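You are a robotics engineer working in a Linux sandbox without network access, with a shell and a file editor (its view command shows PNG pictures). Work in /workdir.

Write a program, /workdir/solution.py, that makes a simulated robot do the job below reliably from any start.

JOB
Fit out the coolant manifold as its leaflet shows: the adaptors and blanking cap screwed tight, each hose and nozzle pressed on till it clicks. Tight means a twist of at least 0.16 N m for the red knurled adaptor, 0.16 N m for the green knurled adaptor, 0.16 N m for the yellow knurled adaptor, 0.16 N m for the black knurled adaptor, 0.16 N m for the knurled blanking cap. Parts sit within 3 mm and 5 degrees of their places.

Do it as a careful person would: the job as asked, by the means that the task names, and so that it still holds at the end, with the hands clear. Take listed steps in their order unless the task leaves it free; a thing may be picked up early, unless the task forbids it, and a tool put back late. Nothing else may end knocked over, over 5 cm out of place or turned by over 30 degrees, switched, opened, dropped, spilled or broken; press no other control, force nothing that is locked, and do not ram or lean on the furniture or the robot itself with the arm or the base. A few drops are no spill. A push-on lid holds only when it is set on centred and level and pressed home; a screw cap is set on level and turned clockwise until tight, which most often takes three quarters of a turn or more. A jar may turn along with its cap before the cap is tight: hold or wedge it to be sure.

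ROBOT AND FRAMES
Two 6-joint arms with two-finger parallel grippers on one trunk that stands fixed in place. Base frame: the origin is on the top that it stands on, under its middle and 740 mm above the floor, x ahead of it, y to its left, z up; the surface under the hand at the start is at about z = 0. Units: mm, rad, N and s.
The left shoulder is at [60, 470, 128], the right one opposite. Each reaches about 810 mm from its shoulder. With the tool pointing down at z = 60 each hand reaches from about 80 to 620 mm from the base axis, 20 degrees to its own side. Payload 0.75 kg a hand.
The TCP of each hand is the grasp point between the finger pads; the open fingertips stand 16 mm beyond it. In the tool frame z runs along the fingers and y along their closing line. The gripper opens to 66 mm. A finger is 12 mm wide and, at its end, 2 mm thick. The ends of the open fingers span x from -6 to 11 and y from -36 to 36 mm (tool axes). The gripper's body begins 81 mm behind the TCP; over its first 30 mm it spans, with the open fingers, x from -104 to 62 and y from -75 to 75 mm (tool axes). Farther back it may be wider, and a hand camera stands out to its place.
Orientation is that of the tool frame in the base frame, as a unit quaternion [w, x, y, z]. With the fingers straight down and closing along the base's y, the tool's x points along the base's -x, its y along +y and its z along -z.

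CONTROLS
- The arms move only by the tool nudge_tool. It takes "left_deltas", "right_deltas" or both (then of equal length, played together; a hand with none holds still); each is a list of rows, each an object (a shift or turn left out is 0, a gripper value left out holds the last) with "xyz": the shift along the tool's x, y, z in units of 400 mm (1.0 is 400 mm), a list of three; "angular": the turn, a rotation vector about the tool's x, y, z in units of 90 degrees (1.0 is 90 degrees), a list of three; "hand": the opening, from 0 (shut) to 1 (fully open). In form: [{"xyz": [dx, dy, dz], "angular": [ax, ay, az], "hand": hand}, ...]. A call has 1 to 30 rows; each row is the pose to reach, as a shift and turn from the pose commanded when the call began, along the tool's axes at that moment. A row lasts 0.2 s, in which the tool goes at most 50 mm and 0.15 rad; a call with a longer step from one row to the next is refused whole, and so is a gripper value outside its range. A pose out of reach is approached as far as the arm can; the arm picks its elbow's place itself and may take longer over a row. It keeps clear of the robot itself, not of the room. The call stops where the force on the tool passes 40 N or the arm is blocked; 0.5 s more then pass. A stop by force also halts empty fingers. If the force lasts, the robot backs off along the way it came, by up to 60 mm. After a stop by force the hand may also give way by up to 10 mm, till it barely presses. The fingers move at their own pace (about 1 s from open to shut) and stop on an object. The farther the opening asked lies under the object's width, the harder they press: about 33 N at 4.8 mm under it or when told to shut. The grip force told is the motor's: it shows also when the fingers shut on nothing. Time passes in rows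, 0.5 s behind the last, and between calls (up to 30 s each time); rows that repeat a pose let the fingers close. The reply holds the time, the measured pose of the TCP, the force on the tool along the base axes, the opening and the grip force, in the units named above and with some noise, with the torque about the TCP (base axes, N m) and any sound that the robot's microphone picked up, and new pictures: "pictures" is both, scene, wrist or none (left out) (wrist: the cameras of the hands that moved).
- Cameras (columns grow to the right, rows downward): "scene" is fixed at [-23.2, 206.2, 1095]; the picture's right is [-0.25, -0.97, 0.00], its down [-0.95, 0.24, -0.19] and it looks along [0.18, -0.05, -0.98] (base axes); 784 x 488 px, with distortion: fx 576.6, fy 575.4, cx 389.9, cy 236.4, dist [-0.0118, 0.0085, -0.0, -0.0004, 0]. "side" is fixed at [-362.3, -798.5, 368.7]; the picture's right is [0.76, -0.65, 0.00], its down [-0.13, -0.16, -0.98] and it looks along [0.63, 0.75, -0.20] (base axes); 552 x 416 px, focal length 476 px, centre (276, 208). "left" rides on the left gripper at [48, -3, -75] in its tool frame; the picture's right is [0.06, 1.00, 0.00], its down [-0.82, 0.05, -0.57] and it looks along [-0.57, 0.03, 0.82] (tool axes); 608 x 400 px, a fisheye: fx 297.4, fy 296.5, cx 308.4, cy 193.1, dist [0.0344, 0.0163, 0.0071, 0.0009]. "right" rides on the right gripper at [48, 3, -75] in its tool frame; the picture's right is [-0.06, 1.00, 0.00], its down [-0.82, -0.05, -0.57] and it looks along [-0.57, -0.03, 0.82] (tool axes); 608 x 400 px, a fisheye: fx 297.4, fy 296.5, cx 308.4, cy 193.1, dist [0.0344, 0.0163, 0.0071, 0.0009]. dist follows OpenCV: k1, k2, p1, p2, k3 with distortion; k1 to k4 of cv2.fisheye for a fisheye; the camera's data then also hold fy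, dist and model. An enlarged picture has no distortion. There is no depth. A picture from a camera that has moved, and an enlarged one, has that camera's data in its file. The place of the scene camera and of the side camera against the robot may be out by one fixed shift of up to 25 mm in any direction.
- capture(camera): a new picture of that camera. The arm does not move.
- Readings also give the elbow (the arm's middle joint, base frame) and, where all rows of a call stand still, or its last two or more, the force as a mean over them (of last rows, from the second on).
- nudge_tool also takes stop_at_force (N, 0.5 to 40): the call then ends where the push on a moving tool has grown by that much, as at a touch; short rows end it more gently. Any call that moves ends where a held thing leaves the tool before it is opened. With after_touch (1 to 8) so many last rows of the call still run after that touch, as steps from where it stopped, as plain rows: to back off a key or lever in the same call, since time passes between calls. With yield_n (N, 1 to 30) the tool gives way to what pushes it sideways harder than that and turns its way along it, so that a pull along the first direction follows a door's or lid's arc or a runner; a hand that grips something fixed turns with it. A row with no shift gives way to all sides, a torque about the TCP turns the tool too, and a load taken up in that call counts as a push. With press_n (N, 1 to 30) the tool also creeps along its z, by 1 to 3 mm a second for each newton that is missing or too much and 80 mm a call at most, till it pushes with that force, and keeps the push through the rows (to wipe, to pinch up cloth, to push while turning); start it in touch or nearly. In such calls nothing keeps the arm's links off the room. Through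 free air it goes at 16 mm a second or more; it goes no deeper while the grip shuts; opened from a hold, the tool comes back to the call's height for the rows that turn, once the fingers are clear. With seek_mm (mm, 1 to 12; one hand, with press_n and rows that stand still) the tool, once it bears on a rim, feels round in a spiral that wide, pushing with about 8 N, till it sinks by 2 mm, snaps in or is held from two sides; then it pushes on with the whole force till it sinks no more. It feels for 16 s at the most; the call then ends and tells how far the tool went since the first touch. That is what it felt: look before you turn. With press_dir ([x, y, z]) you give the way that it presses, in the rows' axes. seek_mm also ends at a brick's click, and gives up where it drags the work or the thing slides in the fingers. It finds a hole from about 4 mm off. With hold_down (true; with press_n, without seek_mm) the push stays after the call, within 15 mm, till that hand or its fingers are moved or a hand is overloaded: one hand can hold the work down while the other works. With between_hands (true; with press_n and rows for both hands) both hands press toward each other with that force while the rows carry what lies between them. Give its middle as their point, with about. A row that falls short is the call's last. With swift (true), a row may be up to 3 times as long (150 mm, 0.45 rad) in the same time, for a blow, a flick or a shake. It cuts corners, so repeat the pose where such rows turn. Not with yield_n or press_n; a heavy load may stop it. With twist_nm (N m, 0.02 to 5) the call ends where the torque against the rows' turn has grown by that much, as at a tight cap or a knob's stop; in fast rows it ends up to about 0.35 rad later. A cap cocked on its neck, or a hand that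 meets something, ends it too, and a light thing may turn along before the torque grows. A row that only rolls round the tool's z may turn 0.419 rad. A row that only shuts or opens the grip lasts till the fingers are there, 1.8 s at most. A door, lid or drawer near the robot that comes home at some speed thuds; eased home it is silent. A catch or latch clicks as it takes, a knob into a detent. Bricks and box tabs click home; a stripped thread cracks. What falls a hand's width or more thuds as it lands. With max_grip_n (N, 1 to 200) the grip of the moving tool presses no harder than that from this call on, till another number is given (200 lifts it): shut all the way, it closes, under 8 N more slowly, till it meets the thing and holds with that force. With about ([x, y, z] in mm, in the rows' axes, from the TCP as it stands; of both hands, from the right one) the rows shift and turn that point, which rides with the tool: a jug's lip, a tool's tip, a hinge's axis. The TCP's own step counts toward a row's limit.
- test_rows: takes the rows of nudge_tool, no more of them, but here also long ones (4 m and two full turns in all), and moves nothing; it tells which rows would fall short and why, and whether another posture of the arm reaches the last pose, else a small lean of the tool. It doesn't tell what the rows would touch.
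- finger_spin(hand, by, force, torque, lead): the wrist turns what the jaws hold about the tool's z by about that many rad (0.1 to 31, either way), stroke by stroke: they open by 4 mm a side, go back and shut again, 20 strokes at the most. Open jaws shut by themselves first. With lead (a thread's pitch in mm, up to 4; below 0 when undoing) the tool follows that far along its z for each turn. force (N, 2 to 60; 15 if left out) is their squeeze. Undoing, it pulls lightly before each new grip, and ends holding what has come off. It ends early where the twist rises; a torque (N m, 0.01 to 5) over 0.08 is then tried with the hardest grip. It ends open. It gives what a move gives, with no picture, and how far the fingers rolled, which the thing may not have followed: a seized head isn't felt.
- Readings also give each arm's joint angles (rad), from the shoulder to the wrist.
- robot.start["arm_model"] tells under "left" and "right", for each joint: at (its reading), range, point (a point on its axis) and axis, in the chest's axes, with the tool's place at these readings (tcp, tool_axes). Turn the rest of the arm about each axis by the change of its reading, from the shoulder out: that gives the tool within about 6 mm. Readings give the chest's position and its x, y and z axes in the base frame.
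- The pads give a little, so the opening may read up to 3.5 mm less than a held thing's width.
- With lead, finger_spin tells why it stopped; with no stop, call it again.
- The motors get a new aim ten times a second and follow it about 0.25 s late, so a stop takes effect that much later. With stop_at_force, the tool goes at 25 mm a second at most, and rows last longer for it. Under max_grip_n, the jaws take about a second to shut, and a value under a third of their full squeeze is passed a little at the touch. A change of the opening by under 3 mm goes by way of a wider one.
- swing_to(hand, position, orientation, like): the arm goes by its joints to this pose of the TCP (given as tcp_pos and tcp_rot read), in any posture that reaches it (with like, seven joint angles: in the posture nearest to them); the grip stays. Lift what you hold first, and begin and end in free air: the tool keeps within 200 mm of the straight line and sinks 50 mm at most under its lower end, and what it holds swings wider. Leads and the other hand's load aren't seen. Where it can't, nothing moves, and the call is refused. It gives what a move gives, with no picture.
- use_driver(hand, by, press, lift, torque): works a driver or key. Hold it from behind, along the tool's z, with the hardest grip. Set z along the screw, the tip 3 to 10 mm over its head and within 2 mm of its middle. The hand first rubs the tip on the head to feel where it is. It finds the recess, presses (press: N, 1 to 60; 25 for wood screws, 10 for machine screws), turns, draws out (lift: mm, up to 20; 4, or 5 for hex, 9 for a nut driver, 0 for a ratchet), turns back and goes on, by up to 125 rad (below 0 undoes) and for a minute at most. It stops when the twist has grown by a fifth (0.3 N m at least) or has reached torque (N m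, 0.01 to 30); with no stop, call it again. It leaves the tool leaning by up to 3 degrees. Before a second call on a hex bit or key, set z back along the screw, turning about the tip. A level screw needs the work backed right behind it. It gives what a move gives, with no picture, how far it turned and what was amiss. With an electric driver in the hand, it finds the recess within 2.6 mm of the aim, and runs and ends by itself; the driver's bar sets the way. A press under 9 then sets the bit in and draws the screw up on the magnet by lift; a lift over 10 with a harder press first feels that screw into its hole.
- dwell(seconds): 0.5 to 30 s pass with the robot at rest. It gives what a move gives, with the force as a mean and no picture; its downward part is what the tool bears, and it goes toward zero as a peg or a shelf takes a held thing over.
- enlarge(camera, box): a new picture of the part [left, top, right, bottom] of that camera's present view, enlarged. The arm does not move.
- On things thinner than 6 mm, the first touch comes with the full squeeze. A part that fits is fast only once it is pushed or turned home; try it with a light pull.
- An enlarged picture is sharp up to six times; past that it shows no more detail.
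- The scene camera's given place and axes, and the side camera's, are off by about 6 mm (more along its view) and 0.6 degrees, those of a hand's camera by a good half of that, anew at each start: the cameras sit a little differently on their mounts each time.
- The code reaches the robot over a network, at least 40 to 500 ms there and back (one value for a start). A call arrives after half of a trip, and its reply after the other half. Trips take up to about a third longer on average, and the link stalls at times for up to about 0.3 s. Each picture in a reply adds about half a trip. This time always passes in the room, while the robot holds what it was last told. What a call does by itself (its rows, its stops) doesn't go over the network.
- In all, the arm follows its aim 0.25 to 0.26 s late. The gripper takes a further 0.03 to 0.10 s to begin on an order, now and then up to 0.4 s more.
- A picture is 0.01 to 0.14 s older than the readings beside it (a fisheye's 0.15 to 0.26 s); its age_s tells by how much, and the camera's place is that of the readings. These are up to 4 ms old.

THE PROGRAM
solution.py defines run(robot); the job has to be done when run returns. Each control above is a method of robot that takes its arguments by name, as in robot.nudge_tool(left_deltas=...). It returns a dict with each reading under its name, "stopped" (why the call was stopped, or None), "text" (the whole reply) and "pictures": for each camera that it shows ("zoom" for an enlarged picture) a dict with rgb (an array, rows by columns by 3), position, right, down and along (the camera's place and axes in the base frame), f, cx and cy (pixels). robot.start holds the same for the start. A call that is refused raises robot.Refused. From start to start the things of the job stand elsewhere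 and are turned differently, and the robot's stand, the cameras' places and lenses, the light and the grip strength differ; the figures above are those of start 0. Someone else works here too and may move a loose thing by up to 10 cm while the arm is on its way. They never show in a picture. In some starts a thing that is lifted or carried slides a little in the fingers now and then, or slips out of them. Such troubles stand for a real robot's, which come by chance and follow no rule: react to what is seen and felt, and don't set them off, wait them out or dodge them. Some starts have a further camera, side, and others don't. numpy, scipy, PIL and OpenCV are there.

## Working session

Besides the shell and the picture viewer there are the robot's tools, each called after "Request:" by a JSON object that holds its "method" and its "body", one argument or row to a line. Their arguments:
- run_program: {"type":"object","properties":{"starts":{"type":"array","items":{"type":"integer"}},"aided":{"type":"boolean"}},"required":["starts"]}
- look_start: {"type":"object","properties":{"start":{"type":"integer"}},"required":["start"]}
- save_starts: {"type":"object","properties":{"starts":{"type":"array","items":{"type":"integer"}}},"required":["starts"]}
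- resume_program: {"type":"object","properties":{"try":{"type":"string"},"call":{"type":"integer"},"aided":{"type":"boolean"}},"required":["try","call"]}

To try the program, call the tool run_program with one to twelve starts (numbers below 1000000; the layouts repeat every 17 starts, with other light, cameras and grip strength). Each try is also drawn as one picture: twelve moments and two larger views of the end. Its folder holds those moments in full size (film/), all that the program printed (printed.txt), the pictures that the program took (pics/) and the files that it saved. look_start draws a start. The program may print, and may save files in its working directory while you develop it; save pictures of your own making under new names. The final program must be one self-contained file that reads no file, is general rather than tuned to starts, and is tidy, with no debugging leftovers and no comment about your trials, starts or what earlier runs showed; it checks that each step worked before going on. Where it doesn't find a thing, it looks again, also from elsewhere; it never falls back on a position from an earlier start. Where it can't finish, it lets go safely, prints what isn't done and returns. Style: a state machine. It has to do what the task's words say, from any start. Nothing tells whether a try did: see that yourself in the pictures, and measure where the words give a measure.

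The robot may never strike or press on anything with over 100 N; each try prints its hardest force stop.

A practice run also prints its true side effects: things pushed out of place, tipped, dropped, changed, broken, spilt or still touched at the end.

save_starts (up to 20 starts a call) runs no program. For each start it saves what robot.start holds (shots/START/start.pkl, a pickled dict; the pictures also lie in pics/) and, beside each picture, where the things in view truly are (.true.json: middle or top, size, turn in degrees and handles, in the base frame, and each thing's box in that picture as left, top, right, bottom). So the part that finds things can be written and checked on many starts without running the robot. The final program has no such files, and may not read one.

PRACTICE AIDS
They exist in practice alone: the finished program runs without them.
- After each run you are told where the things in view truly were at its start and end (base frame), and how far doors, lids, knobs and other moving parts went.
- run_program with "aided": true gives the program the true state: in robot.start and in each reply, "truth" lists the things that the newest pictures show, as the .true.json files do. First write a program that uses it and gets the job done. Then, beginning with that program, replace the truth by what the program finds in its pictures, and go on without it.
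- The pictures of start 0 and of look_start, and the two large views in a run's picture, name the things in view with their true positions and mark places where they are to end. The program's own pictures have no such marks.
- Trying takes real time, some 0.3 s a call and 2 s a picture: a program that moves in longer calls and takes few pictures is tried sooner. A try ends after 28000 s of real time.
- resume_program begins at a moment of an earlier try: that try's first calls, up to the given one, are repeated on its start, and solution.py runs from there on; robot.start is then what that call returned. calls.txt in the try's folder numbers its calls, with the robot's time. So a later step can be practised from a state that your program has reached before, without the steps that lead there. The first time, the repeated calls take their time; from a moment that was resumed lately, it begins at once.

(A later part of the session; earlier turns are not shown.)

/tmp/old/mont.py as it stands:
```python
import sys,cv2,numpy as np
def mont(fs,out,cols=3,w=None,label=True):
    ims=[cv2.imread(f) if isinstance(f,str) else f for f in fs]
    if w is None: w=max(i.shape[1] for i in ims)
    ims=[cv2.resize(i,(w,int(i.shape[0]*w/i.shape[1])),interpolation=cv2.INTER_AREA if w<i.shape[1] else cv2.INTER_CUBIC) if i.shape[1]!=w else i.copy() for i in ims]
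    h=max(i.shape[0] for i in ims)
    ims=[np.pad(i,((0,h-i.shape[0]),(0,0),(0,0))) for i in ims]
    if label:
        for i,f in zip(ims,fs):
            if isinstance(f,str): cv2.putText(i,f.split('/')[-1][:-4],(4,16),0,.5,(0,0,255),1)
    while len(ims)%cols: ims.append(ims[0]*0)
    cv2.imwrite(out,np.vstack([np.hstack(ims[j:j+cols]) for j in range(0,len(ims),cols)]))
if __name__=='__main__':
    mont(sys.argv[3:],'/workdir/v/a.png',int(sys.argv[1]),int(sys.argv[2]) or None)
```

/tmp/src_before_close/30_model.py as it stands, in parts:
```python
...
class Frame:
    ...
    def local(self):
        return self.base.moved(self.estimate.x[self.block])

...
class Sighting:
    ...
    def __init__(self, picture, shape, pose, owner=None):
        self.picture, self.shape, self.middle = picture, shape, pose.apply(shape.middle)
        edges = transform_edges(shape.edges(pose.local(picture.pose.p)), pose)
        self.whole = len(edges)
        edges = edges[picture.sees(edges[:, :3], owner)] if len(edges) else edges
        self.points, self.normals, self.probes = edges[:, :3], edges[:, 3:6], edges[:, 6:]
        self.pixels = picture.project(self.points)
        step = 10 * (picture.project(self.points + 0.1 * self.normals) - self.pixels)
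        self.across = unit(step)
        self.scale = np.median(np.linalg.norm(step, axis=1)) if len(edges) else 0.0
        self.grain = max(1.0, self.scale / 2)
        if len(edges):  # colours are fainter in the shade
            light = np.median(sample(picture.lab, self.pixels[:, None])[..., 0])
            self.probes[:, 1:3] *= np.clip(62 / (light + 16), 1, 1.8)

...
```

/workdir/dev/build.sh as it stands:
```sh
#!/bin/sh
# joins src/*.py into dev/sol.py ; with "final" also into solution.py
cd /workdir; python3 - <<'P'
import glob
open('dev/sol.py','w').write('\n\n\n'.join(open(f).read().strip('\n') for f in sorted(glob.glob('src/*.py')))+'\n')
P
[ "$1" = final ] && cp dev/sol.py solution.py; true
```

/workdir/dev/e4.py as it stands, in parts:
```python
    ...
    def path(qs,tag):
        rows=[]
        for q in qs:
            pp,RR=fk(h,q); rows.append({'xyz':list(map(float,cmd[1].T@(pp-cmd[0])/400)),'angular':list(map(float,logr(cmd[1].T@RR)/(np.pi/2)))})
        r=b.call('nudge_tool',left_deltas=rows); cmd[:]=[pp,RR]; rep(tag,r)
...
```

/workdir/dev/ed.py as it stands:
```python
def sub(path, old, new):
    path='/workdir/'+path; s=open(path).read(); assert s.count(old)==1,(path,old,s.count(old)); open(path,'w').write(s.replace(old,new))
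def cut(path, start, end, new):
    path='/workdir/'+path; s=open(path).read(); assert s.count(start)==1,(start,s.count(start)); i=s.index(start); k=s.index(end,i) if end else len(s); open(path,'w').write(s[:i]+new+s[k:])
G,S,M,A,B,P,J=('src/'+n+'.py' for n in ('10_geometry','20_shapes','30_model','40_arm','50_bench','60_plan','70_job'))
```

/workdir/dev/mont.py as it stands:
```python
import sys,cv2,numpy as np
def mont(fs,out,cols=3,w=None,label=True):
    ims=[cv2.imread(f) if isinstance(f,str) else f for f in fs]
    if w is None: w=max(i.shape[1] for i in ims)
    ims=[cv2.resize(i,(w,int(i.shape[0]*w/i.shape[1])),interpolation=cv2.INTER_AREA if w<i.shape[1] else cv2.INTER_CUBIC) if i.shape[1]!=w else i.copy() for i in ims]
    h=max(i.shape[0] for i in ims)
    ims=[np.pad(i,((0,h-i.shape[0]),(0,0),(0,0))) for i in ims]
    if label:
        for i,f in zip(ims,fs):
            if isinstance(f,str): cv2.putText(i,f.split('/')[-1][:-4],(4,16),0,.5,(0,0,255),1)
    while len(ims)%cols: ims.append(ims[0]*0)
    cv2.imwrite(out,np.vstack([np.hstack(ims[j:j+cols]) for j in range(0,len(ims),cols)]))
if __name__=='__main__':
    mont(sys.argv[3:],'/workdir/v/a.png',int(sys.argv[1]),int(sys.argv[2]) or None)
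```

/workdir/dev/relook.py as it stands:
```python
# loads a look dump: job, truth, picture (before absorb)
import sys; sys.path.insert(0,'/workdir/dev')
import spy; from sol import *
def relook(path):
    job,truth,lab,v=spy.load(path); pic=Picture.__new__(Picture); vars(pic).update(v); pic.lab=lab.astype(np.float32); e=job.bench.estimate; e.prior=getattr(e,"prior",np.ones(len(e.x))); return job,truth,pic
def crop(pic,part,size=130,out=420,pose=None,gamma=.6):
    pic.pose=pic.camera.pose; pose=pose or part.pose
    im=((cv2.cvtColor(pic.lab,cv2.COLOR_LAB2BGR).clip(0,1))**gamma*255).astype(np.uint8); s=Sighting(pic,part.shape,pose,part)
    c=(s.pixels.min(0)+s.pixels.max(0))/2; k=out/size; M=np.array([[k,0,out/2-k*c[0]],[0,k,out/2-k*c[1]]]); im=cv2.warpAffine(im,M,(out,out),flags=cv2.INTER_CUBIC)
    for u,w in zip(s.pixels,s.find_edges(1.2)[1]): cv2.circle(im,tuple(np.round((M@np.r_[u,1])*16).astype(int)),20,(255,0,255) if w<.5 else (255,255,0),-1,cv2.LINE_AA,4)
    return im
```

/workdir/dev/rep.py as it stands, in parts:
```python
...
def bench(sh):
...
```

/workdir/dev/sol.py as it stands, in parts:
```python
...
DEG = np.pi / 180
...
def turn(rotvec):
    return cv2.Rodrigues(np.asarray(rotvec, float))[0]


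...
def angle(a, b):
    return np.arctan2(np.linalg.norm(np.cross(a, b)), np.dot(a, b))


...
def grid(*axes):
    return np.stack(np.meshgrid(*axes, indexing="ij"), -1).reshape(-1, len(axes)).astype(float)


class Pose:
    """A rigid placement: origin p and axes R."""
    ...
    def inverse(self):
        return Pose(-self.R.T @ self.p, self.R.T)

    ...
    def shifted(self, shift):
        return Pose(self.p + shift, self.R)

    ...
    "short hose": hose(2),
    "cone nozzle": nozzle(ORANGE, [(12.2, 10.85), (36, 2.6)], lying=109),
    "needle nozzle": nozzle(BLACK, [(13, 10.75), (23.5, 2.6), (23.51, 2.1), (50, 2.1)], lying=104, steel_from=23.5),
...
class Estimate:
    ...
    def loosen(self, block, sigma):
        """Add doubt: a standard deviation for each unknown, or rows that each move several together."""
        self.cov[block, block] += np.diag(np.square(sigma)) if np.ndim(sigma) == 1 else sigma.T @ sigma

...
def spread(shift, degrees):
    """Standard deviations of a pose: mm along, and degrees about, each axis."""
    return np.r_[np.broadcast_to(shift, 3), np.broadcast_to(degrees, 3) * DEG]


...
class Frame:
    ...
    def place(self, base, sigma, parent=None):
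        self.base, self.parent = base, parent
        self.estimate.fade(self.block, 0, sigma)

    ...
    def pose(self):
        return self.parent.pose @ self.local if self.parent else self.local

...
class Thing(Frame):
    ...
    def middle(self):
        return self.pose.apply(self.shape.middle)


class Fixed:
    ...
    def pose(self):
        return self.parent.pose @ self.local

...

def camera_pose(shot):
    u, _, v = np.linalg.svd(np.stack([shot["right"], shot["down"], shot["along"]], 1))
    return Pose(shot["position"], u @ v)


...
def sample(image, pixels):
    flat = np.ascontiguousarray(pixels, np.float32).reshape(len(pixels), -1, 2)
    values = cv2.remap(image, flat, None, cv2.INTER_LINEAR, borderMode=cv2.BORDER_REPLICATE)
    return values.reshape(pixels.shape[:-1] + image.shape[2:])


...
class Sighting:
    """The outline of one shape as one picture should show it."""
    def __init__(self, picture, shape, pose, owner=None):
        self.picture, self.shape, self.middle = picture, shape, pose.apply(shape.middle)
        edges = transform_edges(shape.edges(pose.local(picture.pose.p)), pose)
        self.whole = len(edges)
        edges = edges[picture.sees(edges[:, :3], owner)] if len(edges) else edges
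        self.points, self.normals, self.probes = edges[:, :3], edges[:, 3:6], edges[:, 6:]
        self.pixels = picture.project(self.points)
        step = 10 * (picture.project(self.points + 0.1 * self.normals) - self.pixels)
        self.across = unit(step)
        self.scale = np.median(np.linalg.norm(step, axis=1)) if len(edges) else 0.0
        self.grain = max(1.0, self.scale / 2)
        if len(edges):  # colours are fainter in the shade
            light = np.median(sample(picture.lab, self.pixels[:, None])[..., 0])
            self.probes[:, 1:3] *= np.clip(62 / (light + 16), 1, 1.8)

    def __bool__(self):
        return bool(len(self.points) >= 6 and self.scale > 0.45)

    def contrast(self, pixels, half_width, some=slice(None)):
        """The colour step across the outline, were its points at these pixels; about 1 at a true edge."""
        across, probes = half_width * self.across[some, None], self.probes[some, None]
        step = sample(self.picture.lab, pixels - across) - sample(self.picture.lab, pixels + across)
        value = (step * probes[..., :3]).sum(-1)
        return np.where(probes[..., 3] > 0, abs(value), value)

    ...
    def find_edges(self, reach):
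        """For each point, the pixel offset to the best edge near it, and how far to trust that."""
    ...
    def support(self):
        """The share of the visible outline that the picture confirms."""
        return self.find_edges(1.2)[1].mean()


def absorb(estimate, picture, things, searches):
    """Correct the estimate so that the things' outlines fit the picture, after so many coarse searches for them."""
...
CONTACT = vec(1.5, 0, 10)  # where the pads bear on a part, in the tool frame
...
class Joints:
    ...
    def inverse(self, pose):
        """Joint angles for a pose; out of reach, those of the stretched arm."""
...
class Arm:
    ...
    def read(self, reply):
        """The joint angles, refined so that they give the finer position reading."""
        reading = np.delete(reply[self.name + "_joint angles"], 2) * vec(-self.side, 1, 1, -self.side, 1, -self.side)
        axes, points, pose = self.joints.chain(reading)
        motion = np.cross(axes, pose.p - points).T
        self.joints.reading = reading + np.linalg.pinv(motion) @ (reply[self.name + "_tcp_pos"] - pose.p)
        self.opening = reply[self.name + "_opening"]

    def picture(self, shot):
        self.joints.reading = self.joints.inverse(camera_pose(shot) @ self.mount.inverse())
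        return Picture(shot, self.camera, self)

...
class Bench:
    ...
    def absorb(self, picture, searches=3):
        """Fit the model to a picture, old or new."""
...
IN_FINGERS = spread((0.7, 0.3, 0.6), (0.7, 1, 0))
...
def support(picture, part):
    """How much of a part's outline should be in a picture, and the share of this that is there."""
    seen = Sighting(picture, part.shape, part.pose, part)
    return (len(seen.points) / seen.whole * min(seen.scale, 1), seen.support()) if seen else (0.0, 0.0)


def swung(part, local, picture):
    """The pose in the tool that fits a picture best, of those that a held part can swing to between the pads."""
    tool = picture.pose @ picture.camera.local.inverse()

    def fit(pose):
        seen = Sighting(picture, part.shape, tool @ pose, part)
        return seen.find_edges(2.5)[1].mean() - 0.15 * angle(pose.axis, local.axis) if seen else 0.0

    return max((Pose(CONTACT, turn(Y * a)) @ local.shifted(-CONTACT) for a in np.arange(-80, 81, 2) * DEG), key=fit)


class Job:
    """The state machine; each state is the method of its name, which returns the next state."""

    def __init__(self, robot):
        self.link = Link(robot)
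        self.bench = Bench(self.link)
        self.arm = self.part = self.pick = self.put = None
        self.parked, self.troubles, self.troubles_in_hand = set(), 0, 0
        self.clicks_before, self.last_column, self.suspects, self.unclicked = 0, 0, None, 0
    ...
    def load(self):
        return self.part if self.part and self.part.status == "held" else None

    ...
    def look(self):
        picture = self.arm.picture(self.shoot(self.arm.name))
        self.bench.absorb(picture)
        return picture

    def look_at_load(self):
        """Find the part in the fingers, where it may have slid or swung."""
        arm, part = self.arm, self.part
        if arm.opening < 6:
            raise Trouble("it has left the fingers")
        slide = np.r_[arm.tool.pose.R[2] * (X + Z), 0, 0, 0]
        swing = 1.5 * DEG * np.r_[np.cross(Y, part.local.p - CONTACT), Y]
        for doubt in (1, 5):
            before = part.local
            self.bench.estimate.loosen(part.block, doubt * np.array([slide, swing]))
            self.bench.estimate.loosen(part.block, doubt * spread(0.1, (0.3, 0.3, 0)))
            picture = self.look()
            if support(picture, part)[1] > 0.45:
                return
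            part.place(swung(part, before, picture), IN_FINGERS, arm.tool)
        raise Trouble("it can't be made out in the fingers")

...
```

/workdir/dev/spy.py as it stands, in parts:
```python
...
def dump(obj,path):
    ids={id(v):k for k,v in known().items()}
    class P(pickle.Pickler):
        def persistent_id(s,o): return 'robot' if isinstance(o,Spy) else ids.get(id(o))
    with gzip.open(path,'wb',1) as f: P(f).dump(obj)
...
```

```bash
cd /workdir; sed -n 207,262p runs/041_start91/log.txt | cut -c1-190; python3 - <<'P'
import pickle,numpy as np
np.set_printoptions(precision=1,suppress=True,linewidth=200)
mv=pickle.load(open('runs/041_start91/moves.pkl','rb'))
for n,h,kw,r in mv:
    if 574<=n<=582 or (640<=n<=660 and 'press_n' in kw): print(n,h,kw.get('press_n'),np.array(r[h+'_tcp_pos']),np.array(r[h+'_force']),np.degrees(r[h+'_joint angles']),r[h+'_opening'],r['stopped'])
P
python3 dev/mont.py 2 608 runs/041_start91/k0562.jpg runs/041_start91/k0584.jpg
```

```text
[538 883]   look v1.00 s0.99 err[ 0.   0.3 -1. ] tilt 0.3/0 z87 
[538 883] CHOOSE  real 1373
[538 883]  plan medium hose right at [ 283.8 -295.2    0.3] tilt 0 lean 15 h 10 open 41.5 cost 0.6 0.9 fit
[538 883] APPROACH medium hose
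[542 894]   settle1.5 n1 [0.8 1.5 6.6] -> [ 1.4 -0.   3.6] ax0.5
[543 894]   look v1.00 s0.97 err[ 1.  -1.2  0.8] tilt 0.2/0 z30 
[545 898]   settle1.5 n2 [-1.6 -1.5 61. ] -> [ 0.  -0.8 -1.1] ax0.3
[546 898]   look v1.00 s0.98 err[ 0.8 -1.2  0.9] tilt 0.2/0 z30 
[546 898] GRASP medium hose
[552 904]   lower n6 [ 0.3  0.7 -0.5] ax0.9 [16.9 11.1  8.5  7.2  4.5  2.3 -0. ]
[553 905]   settle0.7 n1 [ 0.3  0.7 -0.5] -> [-0.1  0.1 -0.4] ax0.8
[556 909]   look v0.75 s0.84 inhand [ 3.7  0.2 18.3] d[ 0.1  0.2 -0.4] ax[-13.4   0.2] err[0.6 0.4 1.1] tilt 1.2/0 z105 
[556 909]  opening 20.0
[556 909] CARRY medium hose
[559 917]   look v0.76 s0.66 inhand [ 3.8  0.2 18.3] d[0.1 0.1 0. ] ax[-13.5   0.2] err[-0.7 -0.6  0.9] tilt 0.3/1 z138 
[559 917] SEAT medium hose
[561 920]   settle2 n2 [-0.6  2.2 21.6] -> [ 0.  -0.6 -2.6] ax0.4
[562 920]   look v0.77 s0.66 inhand [ 4.   0.2 18.3] d[0.2 0.  0. ] ax[-13.9   0.3] err[-0.9 -1.1  0.4] tilt 0.8/0 z115 
[564 922]   settle0.6 n2 [-0.6 -0.1  0.1] -> [ 0.4 -0.5  0.9] ax0.4
[577 933]   lower n13 [ 0.1 -0.7  5.1] ax0.7 [25.9 24.7 23.3 22.7 19.5 12.9 10.8 10.5 10.3  9.5  7.   5.3  5.3  5.3]
[577 933] SNAP medium hose
[581 944] TROUBLE it didn't click on
[581 944] PRINT snap, medium hose: it didn't click on
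[581 944] RECOVER medium hose
[582 945] CARRY medium hose
[584 949]   look v0.75 s0.48 inhand [ 4.6  0.3 17.7] d[ 0.6  0.  -0.6] ax[-18.9   0.3] err[-0.9 -2.6  0.3] tilt 5.3/12 z77 
[584 949] SET_DOWN medium hose
[585 951]   settle4 n1 [-1.2  2.3 32.8] -> [-0.2 -2.   0.3] ax0.1
[593 958]   lower n8 [-0.7 -0.5  6.4] ax0.6 [20.2 19.  14.3 10.9  6.6  6.6  6.5  6.4  6.5]
[596 962]   look v1.00 s0.97 err[ 0.1 -0.2  0.4] tilt 0.1/0 z30 
[596 962] CHOOSE  real 1465
[596 962]  plan medium hose left at [199.    0.4  -0.2] tilt 0 lean -0 h 10 open 41.5 cost 0.2 0.2 fit
[596 962] APPROACH medium hose
[601 978]   settle1.5 n1 [-3.   2.  -1.5] -> [-0.9  0.6 -1.4] ax0.5
[602 978]   look v1.00 s0.97 err[-0.1 -0.5  0.3] tilt 0.0/0 z30 
[603 981]   settle1.5 n1 [-0.3 -0.2 55.1] -> [-0.2 -0.9  2.6] ax0.5
[604 981]   look v1.00 s0.98 err[-0.  -0.2  0.3] tilt 0.1/0 z30 
[604 981] GRASP medium hose
[610 986]   lower n6 [0.3 0.1 0.1] ax0.4 [20.3 13.6 10.4  7.9  6.   3.7  0.2]
[613 991]   look v0.77 s0.95 inhand [ 1.9  0.1 19.2] d[ 0.2  0.1 -0.7] ax[-0.6  0.6] err[ 0.  -1.   0.5] tilt 0.8/0 z99 
[613 991]  opening 20.2
[613 991] CARRY medium hose
[615 994]   look v0.77 s0.92 inhand [ 2.   0.1 19.1] d[ 0.2  0.  -0.1] ax[-0.9  0.6] err[0.6 0.2 0.8] tilt 0.6/0 z146 
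[615 994] SEAT medium hose
[616 996]   settle2 n1 [-0.  -0.4 29.4] -> [1.2 0.  4. ] ax0.4
[617 996]   look v0.77 s0.90 inhand [ 2.2  0.1 19.1] d[ 0.2 -0.  -0. ] ax[-1.1  0.6] err[-0.1  0.5  1.1] tilt 2.3/3 z120 
[618 998]   settle0.6 n1 [1.7 0.1 5.7] -> [-0.5 -0.2  2.1] ax0.6
[623 1002]    reply  heard: snap
[627 1005]   lower n9 [-0.4  0.5  5.6] ax0.5 [27.1 20.  17.1 12.3 10.6  6.   5.8  5.8  5.7  5.8]
[627 1005] SNAP medium hose
[630 1010] VERIFY medium hose
[631 1010]   look v1.00 s0.98 err[ 0.2  0.  -0.3] tilt 0.4/0 z95 
[631 1010] CHOOSE  real 1518
[631 1010]  plan long hose right at [ 504.4 -139.2   -0.1] tilt 0 lean -0 h 10 open 41.5 cost 0.4 0.2 fit
[631 1010] APPROACH long hose
[636 1025]   look v1.00 s0.98 err[ 0.6 -0.3  0.2] tilt 0.1/0 z39 
574 right None [338.6  65.6  91.3] [-3.3 -6.5  8.1] [61.  47.   0.  43.6  4.7 76.8  2.6] 20.0 None
575 right None [338.6  65.7  89.6] [ -7.4 -15.1   6.1] [61.  47.6  0.  42.7  4.7 77.6  2.6] 20.0 None
576 right None [338.6  65.8  89.6] [-4.2 -9.4  9.1] [61.  47.6  0.  42.7  4.7 77.6  2.6] 20.0 None
577 right None [338.7  65.7  89.6] [-0.9 -2.1  9.2] [61.  47.6  0.  42.8  4.7 77.5  2.6] 20.0 None
578 right 8 [338.7  65.7  89.6] [ 2.4  2.9 10.8] [61.  47.6  0.  42.9  4.7 77.5  2.6] 20.0 None
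579 right 12 [338.9  65.7  89.1] [ 0.2  0.5 13.1] [61.  47.   0.  44.1  4.6 76.3  2.6] 20.0 None
580 right 17 [339.   65.6  88.8] [-3.2 -6.7 19. ] [61.  46.3  0.  45.6  4.7 74.8  2.6] 19.8 None
581 right None [337.9  66.5 118.5] [ -5.8 -12.   -1.9] [61.1 47.2  0.  38.1  4.7 81.9  2.6] 19.8 None
582 right None [337.3  66.7 135.3] [ -6.2 -11.8  -3.6] [61.1 48.7  0.  32.   4.8 86.8  2.7] 19.8 None
```

View /workdir/v/a.png

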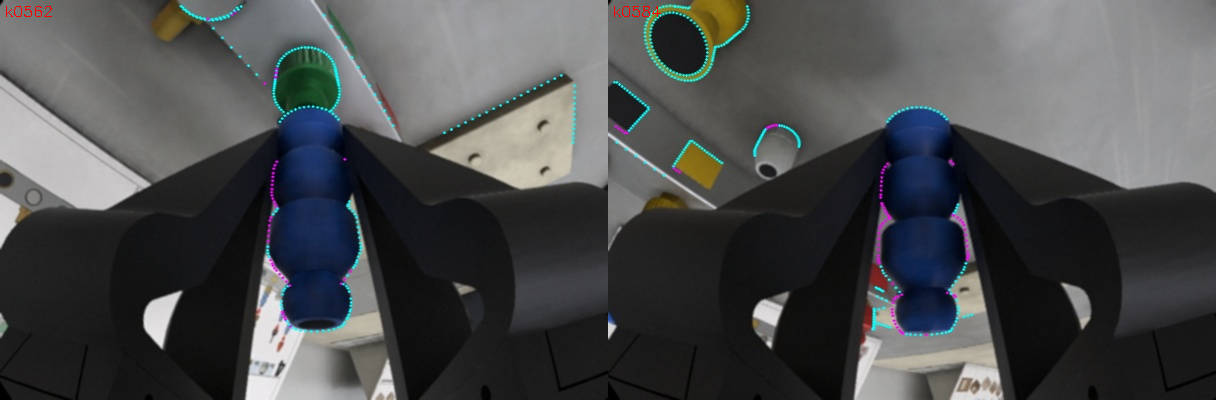

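```bash
cd /workdir; cat dev/inhand.py; cat > dev/t9.py <<'P'
import sys; sys.path.insert(0,'/workdir/dev')
from relook import *
np.set_printoptions(precision=0,suppress=True,linewidth=200)
for f in ('041_start81/look0623','040_start75/look0632','041_start103/look0591','041_start91/look0604'):
    job,truth,pic=relook(f'/workdir/runs/{f}.gz'); print(f)
    print(np.array([pic.lab[y,298:306].mean(0) for y in range(110,390,25)]).T)
P
python3 dev/t9.py
```

```text
import sys,re,collections,numpy as np
D=collections.defaultdict(list)
for run in sys.argv[1:]:
    cur=None
    for l in open(run+'/log.txt'):
        m=re.search(r'plan (\w+ \w+) (\w).*tilt (\d+) lean (-?\d+) h (\d+)',l)
        if m: cur=dict(name=m[1],t0=int(m[3]),lean=int(m[4]),ax=[],run=run[-11:],tl=[],n=l.split()[0])
        m=re.search(r'inhand.*ax\[\s*(-?[\d.]+)\s+(-?[\d.]+)\s*\].*tilt ([\d.]+)/(\d+)',l)
        if m and cur: cur['ax'].append(float(m[1])); cur['tl'].append((float(m[3]),int(m[4])))
        if cur and re.search(r'\] (SNAP|VERIFY|SET_DOWN|TROUBLE)',l):
            if len(cur['ax'])>=2:
                d=cur['ax'][-1]-cur['ax'][0]; e=cur['tl'][-1][0]-cur['tl'][-1][1]
                D[cur['name'].split()[0] if 'nozzle' in cur['name'] or 'cap' in cur['name'] else cur['name'].split()[1]].append((abs(d),abs(e)))
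                if abs(d)>2.5 or abs(e)>3: print(cur)
            cur=None
for k,v in D.items(): print(k,len(v),np.percentile(v,[50,90,100],axis=0).round(1).T.tolist())
041_start81/look0623
[[ 26.  26.  28.  23.  15.  15.  12.   4.  11.   8.   5.   5.]
 [ 11.  12.   8.  10.   6.   4.   4.   3.   4.   4.   3.   3.]
 [-36. -37. -28. -33. -20. -18. -19. -13. -17. -17. -14. -15.]]
040_start75/look0632
[[ 29.  26.  19.  13.  13.   6.  11.   9.  71.   7.  11.  65.]
 [ 12.  11.  11.   5.   5.   2.   4.   4.  -1.   3.   5.   0.]
 [-38. -37. -33. -22. -19.  -9. -17. -15.  -5. -11. -15.  -9.]]
041_start103/look0591
[[ 43.  53.  18.   4.  12.   5.   9.  12.   8.  12.  13.  75.]
 [ -0.   0.   6.   2.   4.   3.   3.   5.   3.   4.   3.  -1.]
 [ 21.  -0. -24. -10. -17. -12. -12. -20. -11. -17. -10.  -9.]]
041_start91/look0604
[[ 24.  27.  28.  27.  28.   6.  50.  54.  48.  61.  68.  55.]
 [  6.  13.  13.  13.  13.  -0.  -0.  -0.   0.  -1.  -1.  -0.]
 [-23. -40. -41. -39. -41.  -1.   2.   1.   0.  11.  10.   1.]]
```

```bash
cd /workdir; cat > dev/held.py <<'P'
# support and tilt error on logged in-hand and near looks
import sys,glob,re,collections; sys.path.insert(0,'/workdir/dev')
from relook import *
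D=collections.defaultdict(list); k=0
for run in sorted(glob.glob('/workdir/runs/041_start*'))[int(sys.argv[1])::2]+glob.glob('/workdir/runs/040_start7[59]')[int(sys.argv[1])::2]:
    L=open(run+'/log.txt').read()
    for seg in re.findall(r' plan .*?(?:\] SNAP|\] SET_DOWN|\] VERIFY|TROUBLE)',L,re.S):
        ls=re.findall(r'\[(\d+) \d+\]   look(.*)',seg)
        if not any('inhand' in l for _,l in ls): continue
        for (n,l),kind in zip(ls[1:3],('near','held')):
            job,truth,pic=relook(f'{run}/look{int(n):04d}.gz'); part=job.part
            job.bench.absorb(pic); s=support(pic,part)[1]; t=truth[part.name]['tilt']
            e=abs(angle(part.pose.axis,Z)/DEG-t)
            name=part.name if 'nozzle' in part.name or 'black' in part.name or 'longest' in part.name else part.name.split()[1]
            D[name,kind].append((s,e))
            if s<.55 or e>3.5: print(run[-11:],n,part.name,kind,'s%.2f e%.1f'%(s,e))
import pickle; pickle.dump(dict(D),open(f'/tmp/held{sys.argv[1]}.pkl','wb'))
P
cat > dev/held.sh <<'P'
cd /workdir; dev/build.sh; export OMP_NUM_THREADS=1 OPENBLAS_NUM_THREADS=1; (python3 dev/held.py 0 > /tmp/a.txt 2>&1 & python3 dev/held.py 1 > /tmp/b.txt 2>&1; wait); cat /tmp/a.txt /tmp/b.txt
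python3 - <<'Q'
import pickle,numpy as np
a,b=(pickle.load(open(f'/tmp/held{k}.pkl','rb')) for k in (0,1))
for name in sorted({k[0] for k in a}):
    print(name.ljust(14),*['%s n%d s mean %.2f min %.2f  e mean %.2f max %.1f |'%(kind,len(v),v[:,0].mean(),v[:,0].min(),v[:,1].mean(),v[:,1].max()) for kind in('near','held') for v in [np.array(a[name,kind]+b[name,kind])]])
Q
P
time sh dev/held.sh
python3 - <<'P'
import sys; sys.path.insert(0,'dev')
from ed import *
cut(M,"        if len(edges):  # colours are fainter","\n    def __bool__","")
sub(M,"        step = sample(self.picture.lab, pixels - across) - sample(self.picture.lab, pixels + across)\n","        step = unshaded(sample(self.picture.lab, pixels - across)) - unshaded(sample(self.picture.lab, pixels + across))\n")
sub(M,"def camera_pose(shot):",'''def unshaded(lab):
    """Lab pixels with the colour that they would have outside the shade."""
    lab[..., 1:] *= np.clip(62 / (lab[..., :1] + 16), 1, 2.4)
    return lab


def camera_pose(shot):''')
P
sh dev/held.sh
```

```text
041_start81 623 longest hose held s0.25 e2.1
041_start81 914 needle nozzle held s0.55 e0.2
041_start91 269 blanking cap near s0.59 e5.5
041_start94 525 medium hose near s0.89 e4.0
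041_start94 534 medium hose held s0.87 e4.1
041_start97 501 short hose near s0.89 e5.2
041_start97 510 short hose held s0.86 e4.8
040_start79 445 black adaptor near s0.39 e0.2
41_start115 631 longest hose held s0.55 e0.4
041_start90 255 blanking cap near s0.50 e0.1
041_start95 379 yellow adaptor held s0.10 e0.8
040_start75 632 longest hose held s0.47 e0.7
adaptor        near n38 s mean 0.95 min 0.87  e mean 0.12 max 0.3 | held n38 s mean 0.91 min 0.10  e mean 0.43 max 0.8 |
black adaptor  near n13 s mean 0.84 min 0.39  e mean 0.46 max 1.6 | held n13 s mean 0.88 min 0.70  e mean 0.68 max 1.4 |
cap            near n12 s mean 0.69 min 0.50  e mean 0.95 max 5.5 | held n12 s mean 0.83 min 0.70  e mean 1.15 max 2.6 |
cone nozzle    near n15 s mean 0.89 min 0.68  e mean 0.36 max 2.1 | held n15 s mean 0.83 min 0.58  e mean 0.47 max 1.2 |
flare nozzle   near n14 s mean 0.98 min 0.94  e mean 0.26 max 0.5 | held n14 s mean 0.97 min 0.91  e mean 0.41 max 0.8 |
hose           near n40 s mean 0.95 min 0.87  e mean 0.42 max 5.2 | held n40 s mean 0.89 min 0.70  e mean 0.93 max 4.8 |
longest hose   near n16 s mean 0.88 min 0.74  e mean 0.16 max 1.0 | held n16 s mean 0.70 min 0.25  e mean 0.67 max 2.1 |
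needle nozzle  near n21 s mean 0.76 min 0.61  e mean 0.54 max 1.6 | held n21 s mean 0.86 min 0.55  e mean 0.76 max 2.8 |
stub nozzle    near n18 s mean 0.89 min 0.73  e mean 0.30 max 1.9 | held n18 s mean 0.87 min 0.70  e mean 0.89 max 2.2 |
041_start81 623 longest hose held s0.30 e1.4
041_start91 269 blanking cap near s0.59 e5.5
041_start94 525 medium hose near s0.80 e4.1
041_start94 534 medium hose held s0.79 e4.0
041_start97 501 short hose near s0.85 e5.4
041_start97 510 short hose held s0.85 e4.6
040_start79 445 black adaptor near s0.38 e0.2
041_start90 255 blanking cap near s0.50 e0.1
041_start95 379 yellow adaptor held s0.07 e0.3
adaptor        near n38 s mean 0.92 min 0.82  e mean 0.11 max 0.3 | held n38 s mean 0.94 min 0.07  e mean 0.43 max 2.2 |
black adaptor  near n13 s mean 0.83 min 0.38  e mean 0.47 max 1.6 | held n13 s mean 0.88 min 0.70  e mean 0.66 max 1.4 |
cap            near n12 s mean 0.69 min 0.50  e mean 0.96 max 5.5 | held n12 s mean 0.83 min 0.69  e mean 1.13 max 2.6 |
cone nozzle    near n15 s mean 0.88 min 0.75  e mean 0.39 max 2.6 | held n15 s mean 0.89 min 0.64  e mean 0.47 max 1.1 |
flare nozzle   near n14 s mean 0.93 min 0.76  e mean 0.26 max 0.5 | held n14 s mean 0.94 min 0.89  e mean 0.40 max 0.9 |
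hose           near n40 s mean 0.91 min 0.80  e mean 0.44 max 5.4 | held n40 s mean 0.87 min 0.60  e mean 1.20 max 4.6 |
longest hose   near n16 s mean 0.80 min 0.61  e mean 0.16 max 0.9 | held n16 s mean 0.74 min 0.30  e mean 0.59 max 1.6 |
needle nozzle  near n21 s mean 0.76 min 0.60  e mean 0.54 max 1.6 | held n21 s mean 0.87 min 0.55  e mean 0.77 max 2.9 |
stub nozzle    near n18 s mean 0.89 min 0.73  e mean 0.31 max 1.9 | held n18 s mean 0.87 min 0.70  e mean 0.89 max 2.2 |
real	0m55.468s
user	1m39.076s
sys	0m1.312s
```

```bash
cd /workdir; cp /tmp/src_before_close/30_model.py src/30_model.py; python3 - <<'P'
import sys; sys.path.insert(0,'dev')
from ed import *
cut(M,"            light = np.median(sample(","\n    def __bool__","""            light = sample(picture.lab, (self.pixels - 2 * self.grain * self.across)[:, None])[..., 0]
            self.probes[:, 1:3] *= np.clip(50 / (light + 16), 1, 2.4)
""")
P
sh dev/held.sh; cat > dev/t9.py <<'P'
import sys; sys.path.insert(0,'/workdir/dev')
from relook import *
ims=[]
for f in ('041_start81/look0623','040_start75/look0632','041_start115/look0631'):
    job,truth,pic=relook(f'/workdir/runs/{f}.gz'); job.bench.absorb(pic); ims.append(crop(pic,job.part,size=340,out=600)); print(job.part.local.p,job.part.local.axis/DEG)
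cv2.imwrite('/workdir/v/a.png',np.hstack(ims))
P
python3 dev/t9.py
```

```text
041_start81 623 longest hose held s0.29 e1.8
041_start91 269 blanking cap near s0.59 e5.6
041_start94 525 medium hose near s0.90 e4.0
041_start94 534 medium hose held s0.89 e4.1
041_start94 971 cone nozzle held s0.52 e0.5
041_start97 501 short hose near s0.89 e5.1
041_start97 510 short hose held s0.88 e4.7
040_start79 445 black adaptor near s0.39 e0.2
041_start90 255 blanking cap near s0.50 e0.1
041_start95 379 yellow adaptor held s0.11 e0.8
adaptor        near n38 s mean 0.95 min 0.87  e mean 0.12 max 0.3 | held n38 s mean 0.92 min 0.11  e mean 0.45 max 0.8 |
black adaptor  near n13 s mean 0.84 min 0.39  e mean 0.46 max 1.6 | held n13 s mean 0.87 min 0.70  e mean 0.67 max 1.4 |
cap            near n12 s mean 0.69 min 0.50  e mean 0.95 max 5.6 | held n12 s mean 0.83 min 0.70  e mean 1.16 max 2.6 |
cone nozzle    near n15 s mean 0.86 min 0.71  e mean 0.36 max 2.1 | held n15 s mean 0.86 min 0.52  e mean 0.46 max 1.2 |
flare nozzle   near n14 s mean 0.98 min 0.95  e mean 0.26 max 0.5 | held n14 s mean 0.97 min 0.90  e mean 0.41 max 0.8 |
hose           near n40 s mean 0.95 min 0.89  e mean 0.41 max 5.1 | held n40 s mean 0.91 min 0.74  e mean 0.91 max 4.7 |
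longest hose   near n16 s mean 0.90 min 0.77  e mean 0.16 max 1.0 | held n16 s mean 0.78 min 0.29  e mean 0.61 max 2.0 |
needle nozzle  near n21 s mean 0.76 min 0.60  e mean 0.54 max 1.6 | held n21 s mean 0.86 min 0.55  e mean 0.76 max 2.9 |
stub nozzle    near n18 s mean 0.89 min 0.74  e mean 0.31 max 1.9 | held n18 s mean 0.87 min 0.70  e mean 0.89 max 2.1 |
[13.9 -0.  31.1] [-25.4   0.9 -51.3]
[13.2 -0.1 30.6] [-28.9   0.6 -49.4]
[14.1  0.3 30.9] [-28.9  -0.6 -49.5]
```

View /workdir/v/a.png

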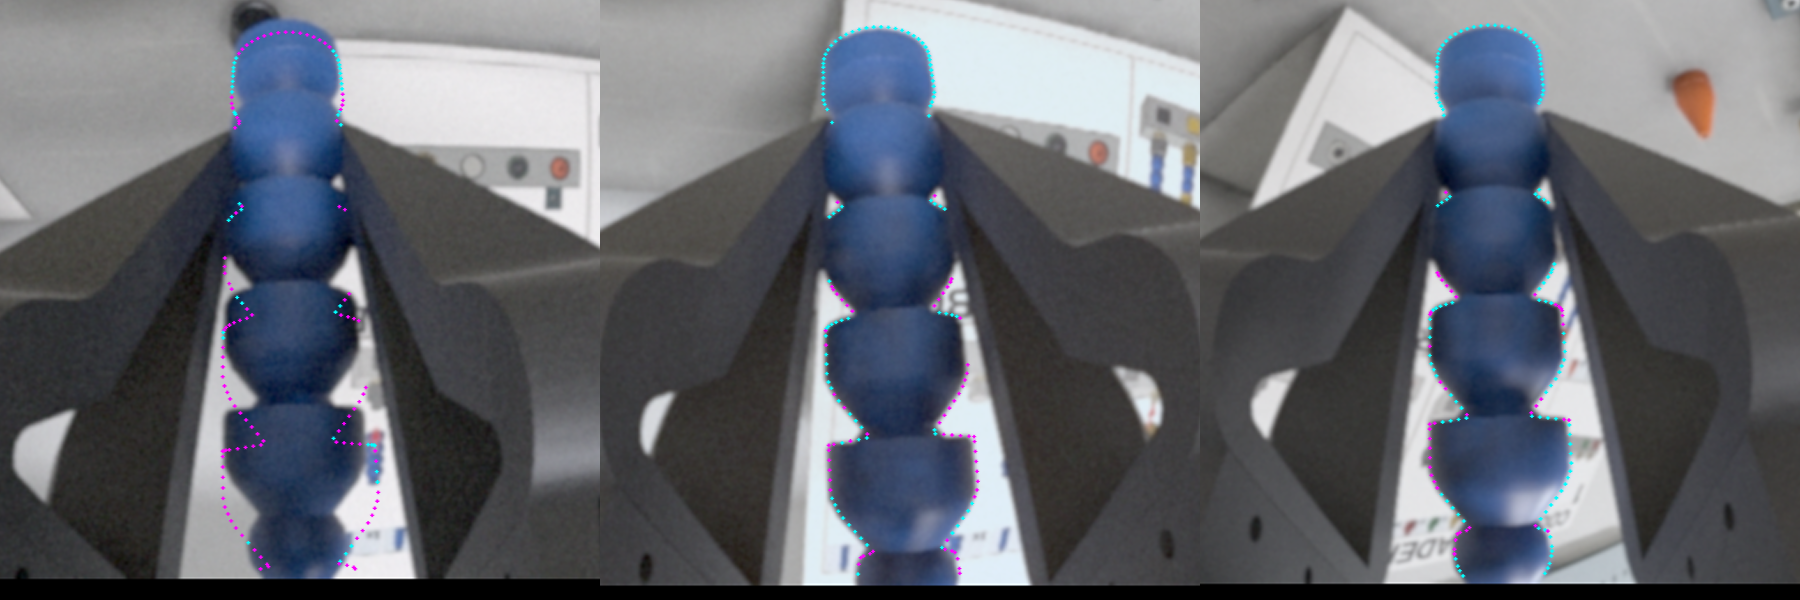

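```bash
cd /workdir; python3 - <<'P'
import sys; sys.path.insert(0,'dev')
from ed import *
cut(J,"def swung(","class Job:",'''def slipped(part, local, picture):
    """The pose in the tool that fits a picture best, of those that a part can slide and swing to between the pads."""
    tool, best, best_fit = picture.pose @ picture.camera.local.inverse(), local, 0.0
    down = -tool.R[2] * (X + Z)
    for slide, swing in grid(np.arange(-4, 17, 2), np.arange(-78, 79, 3) * DEG):
        pose = Pose(CONTACT, turn(Y * swing)) @ local.shifted(down * slide - CONTACT)
        seen = Sighting(picture, part.shape, tool @ pose, part)
        if seen and (fit := seen.find_edges(2.5)[1].mean() - 0.15 * abs(swing) - 0.006 * abs(slide)) > best_fit:
            best, best_fit = pose, fit
    return best


''')
sub(J,"swung(part, before","slipped(part, before")
P
dev/build.sh; cat > dev/t9.py <<'P'
import sys,time; sys.path.insert(0,'/workdir/dev')
from relook import *
np.set_printoptions(precision=1,suppress=True)
ims=[]
for f in ('041_start81/look0623','041_start95/look0379','041_start91/look0584','041_start94/look0971','041_start81/look0914','041_start115/look0631','040_start82/look0866','040_start82/look0902'):
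    job,truth,pic=relook(f'/workdir/runs/{f}.gz'); part=job.part; arm=job.arm; before=part.local; job.bench.absorb(pic); s0=support(pic,part)[1]; t=time.time()
    new=slipped(part,before,pic); part.place(new,IN_FINGERS,arm.tool)
    slide = np.r_[arm.tool.pose.R[2] * (X + Z), 0, 0, 0]; swing = 1.5 * DEG * np.r_[np.cross(Y, part.local.p - CONTACT), Y]
    job.bench.estimate.loosen(part.block, 5 * np.array([slide, swing])); job.bench.estimate.loosen(part.block, 5 * spread(0.1, (0.3, 0.3, 0)))
    job.bench.absorb(pic)
    ims.append(crop(pic,job.part,size=340 if 'hose' in part.name else 200,out=400)); print(f,'%.1fs'%(time.time()-t),'s %.2f -> %.2f'%(s0,support(pic,part)[1]),new.p-before.p,part.local.p-before.p,'swing %.0f'%(angle(before.axis,part.local.axis)/DEG),'tilt %.0f'%(angle(part.pose.axis,Z)/DEG),truth[part.name]['tilt'],'dz %.1f'%(part.middle[2]-truth[part.name]['centre'][2]))
cv2.imwrite('/workdir/v/a.png',np.vstack([np.hstack(ims[:4]),np.hstack(ims[4:])]))
P
python3 dev/t9.py
```

```text
041_start81/look0623 2.2s s 0.29 -> 0.68 [2.9 0.  5.2] [ 2.1 -0.2  5.6] swing 0 tilt 0 1 dz 0.2
041_start95/look0379 1.4s s 0.11 -> 0.86 [7.  0.  7.2] [8.  0.2 7.6] swing 2 tilt 88 88 dz 1.1
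041_start91/look0584 1.7s s 0.56 -> 0.77 [ 1.7  0.  -0.7] [ 1.2  0.2 -0.5] swing 9 tilt 10 12 dz -0.6
041_start94/look0971 1.0s s 0.52 -> 0.65 [ 2.2  0.  -1.2] [ 1.5 -0.  -1.1] swing 9 tilt 8 1 dz 2.0
041_start81/look0914 0.9s s 0.55 -> 0.79 [-1.6  0.  -1.4] [-1.1  0.  -0.7] swing 9 tilt 113 104 dz -3.6
041_start115/look0631 1.6s s 0.71 -> 0.73 [0. 0. 0.] [-0.8  0.4  0.6] swing 1 tilt 1 1 dz -0.4
040_start82/look0866 1.1s s 0.88 -> 0.89 [0. 0. 0.] [-0.3  0.1  0.2] swing 1 tilt 0 1 dz 1.1
040_start82/look0902 1.1s s 0.90 -> 0.88 [0. 0. 0.] [-0.2 -0.2 -0.3] swing 0 tilt 5 7 dz -0.1
```

View /workdir/v/a.png

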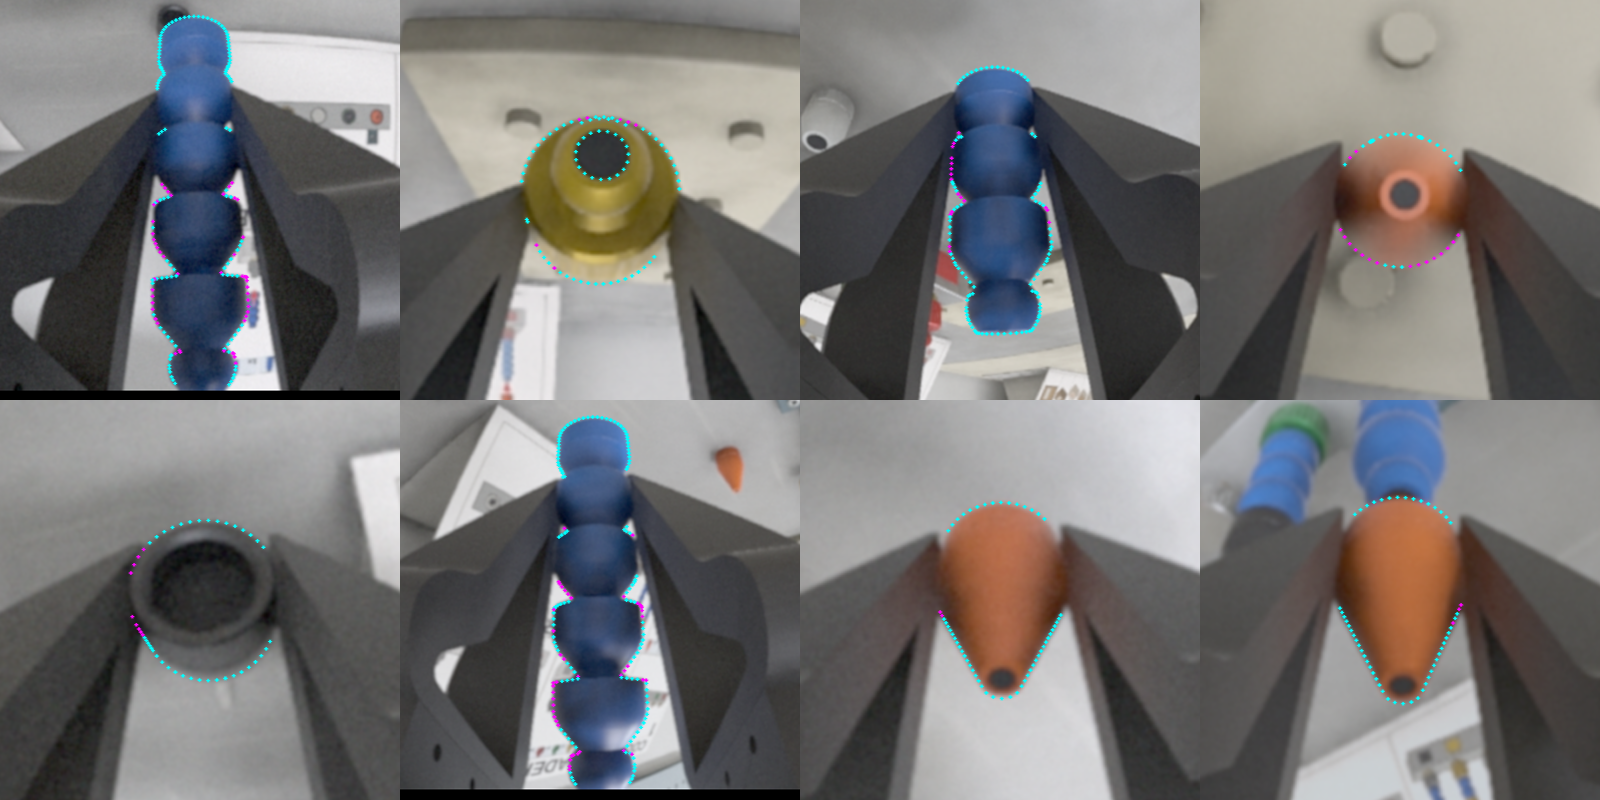

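```bash
cd /workdir; python3 - <<'P'
import sys; sys.path.insert(0,'dev')
from ed import *
sub(S,"(36, 2.6)], lying=109)","(36, 2.6)], lying=109, ring=1.5)")
sub(M,"np.clip(50 / (light + 16), 1, 2.4)","np.clip(58 / (light + 16), 1, 2.4)")
P
sh dev/held.sh; grep -n "def moved" -A5 src/10_geometry.py; grep -n "def spread" -A5 src/10_geometry.py; sed -n 1,98p src/30_model.py
```

```text
041_start81 623 longest hose held s0.31 e1.7
041_start81 914 needle nozzle held s0.54 e0.2
041_start91 269 blanking cap near s0.58 e5.5
041_start94 525 medium hose near s0.90 e3.9
041_start94 534 medium hose held s0.89 e4.1
041_start97 501 short hose near s0.89 e5.2
041_start97 510 short hose held s0.86 e4.8
040_start79 445 black adaptor near s0.39 e0.2
041_start90 255 blanking cap near s0.50 e0.1
041_start95 379 yellow adaptor held s0.11 e0.9
adaptor        near n38 s mean 0.95 min 0.88  e mean 0.12 max 0.3 | held n38 s mean 0.92 min 0.11  e mean 0.45 max 0.9 |
black adaptor  near n13 s mean 0.84 min 0.39  e mean 0.47 max 1.6 | held n13 s mean 0.87 min 0.70  e mean 0.67 max 1.4 |
cap            near n12 s mean 0.69 min 0.50  e mean 0.95 max 5.5 | held n12 s mean 0.83 min 0.70  e mean 1.16 max 2.5 |
cone nozzle    near n15 s mean 0.90 min 0.79  e mean 0.35 max 2.0 | held n15 s mean 0.87 min 0.62  e mean 0.36 max 0.6 |
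flare nozzle   near n14 s mean 0.98 min 0.96  e mean 0.26 max 0.5 | held n14 s mean 0.98 min 0.90  e mean 0.41 max 0.8 |
hose           near n40 s mean 0.96 min 0.89  e mean 0.41 max 5.2 | held n40 s mean 0.91 min 0.76  e mean 0.91 max 4.8 |
longest hose   near n16 s mean 0.90 min 0.78  e mean 0.16 max 1.0 | held n16 s mean 0.80 min 0.31  e mean 0.60 max 2.0 |
needle nozzle  near n21 s mean 0.76 min 0.61  e mean 0.54 max 1.6 | held n21 s mean 0.87 min 0.54  e mean 0.74 max 2.8 |
stub nozzle    near n18 s mean 0.89 min 0.73  e mean 0.31 max 1.8 | held n18 s mean 0.87 min 0.70  e mean 0.89 max 2.1 |
103:    def moved(self, twist):
104-        """Shifted by twist[:3] and turned about its own origin by twist[3:]."""
105-        return Pose(self.p + twist[:3], turn(twist[3:]) @ self.R)
106-
107-
108-def tool_down(p, yaw, pitch=0.0):
# ---------------------------------------------------------------- the model of the bench

class Estimate:
    """The unknown corrections to all frames, with their covariance."""

    def __init__(self):
        self.x, self.cov, self.prior = np.zeros(0), np.zeros((0, 0)), np.zeros(0)

    def reserve(self, sigma):
        block = slice(len(self.x), len(self.x) + len(sigma))
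        self.x, self.cov = np.pad(self.x, (0, len(sigma))), np.pad(self.cov, (0, len(sigma)))
        self.prior = np.r_[self.prior, sigma]
        self.loosen(block, sigma)
        return block

    def loosen(self, block, sigma):
        """Add doubt: a standard deviation for each unknown, or rows that each move several together."""
        self.cov[block, block] += np.diag(np.square(sigma)) if np.ndim(sigma) == 1 else sigma.T @ sigma

    def fade(self, block, keep, sigma):
        """Keep only a share of what is known about a block; the rest returns to 0 +- sigma."""
        self.x[block] *= keep
        self.cov[block] *= keep
        self.cov[:, block] *= keep
        self.loosen(block, np.sqrt(1 - keep ** 2) * sigma)
        self.prior[block] = sigma

    def forget(self):
        """Keep a quarter of what pictures have told, and all that was known without them."""
        gain = self.cov @ np.linalg.inv(self.cov + np.diag(self.prior ** 2 / 3 + 1e-12))
        self.x -= gain @ self.x
        self.cov = 4 * (self.cov - gain @ self.cov)


def spread(shift, degrees):
    """Standard deviations of a pose: mm along, and degrees about, each axis."""
    return np.r_[np.broadcast_to(shift, 3), np.broadcast_to(degrees, 3) * DEG]


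def twist_map(point):
    """Takes a twist about the base origin to the motion of a point and its rotation."""
    return np.block([[np.eye(3), -skew(point)], [np.zeros((3, 3)), np.eye(3)]])


class Frame:
    """A pose on top of a parent frame, corrected by six unknowns in the parent's axes."""

    def __init__(self, estimate, base, sigma, parent=None):
        self.estimate, self.base, self.parent = estimate, base, parent
        self.block = estimate.reserve(sigma)

    def place(self, base, sigma, parent=None):
        self.base, self.parent = base, parent
        self.estimate.fade(self.block, 0, sigma)

    @property
    def local(self):
        return self.base.moved(self.estimate.x[self.block])

    @property
    def pose(self):
        return self.parent.pose @ self.local if self.parent else self.local

    def jacobian(self):
        """The frame's twist about the base origin for a change in each unknown."""
        if self.parent:
            jacobian, axes = self.parent.jacobian(), self.parent.pose.R
        else:
            jacobian, axes = np.zeros((6, len(self.estimate.x))), np.eye(3)
        jacobian[:, self.block] = twist_map(-self.pose.p) @ np.kron(np.eye(2), axes)
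        return jacobian


class Thing(Frame):
    """A frame with a shape."""

    def __init__(self, estimate, shape, base, sigma, parent=None):
        super().__init__(estimate, base, sigma, parent)
        self.shape = shape

    @property
    def middle(self):
        return self.pose.apply(self.shape.middle)


class Fixed:
    """A shape at a known place on a parent frame."""

    def __init__(self, shape, local, parent):
        self.shape, self.local, self.parent = shape, local, parent

    @property
    def pose(self):
        return self.parent.pose @ self.local

    def jacobian(self):
        return self.parent.jacobian()
```

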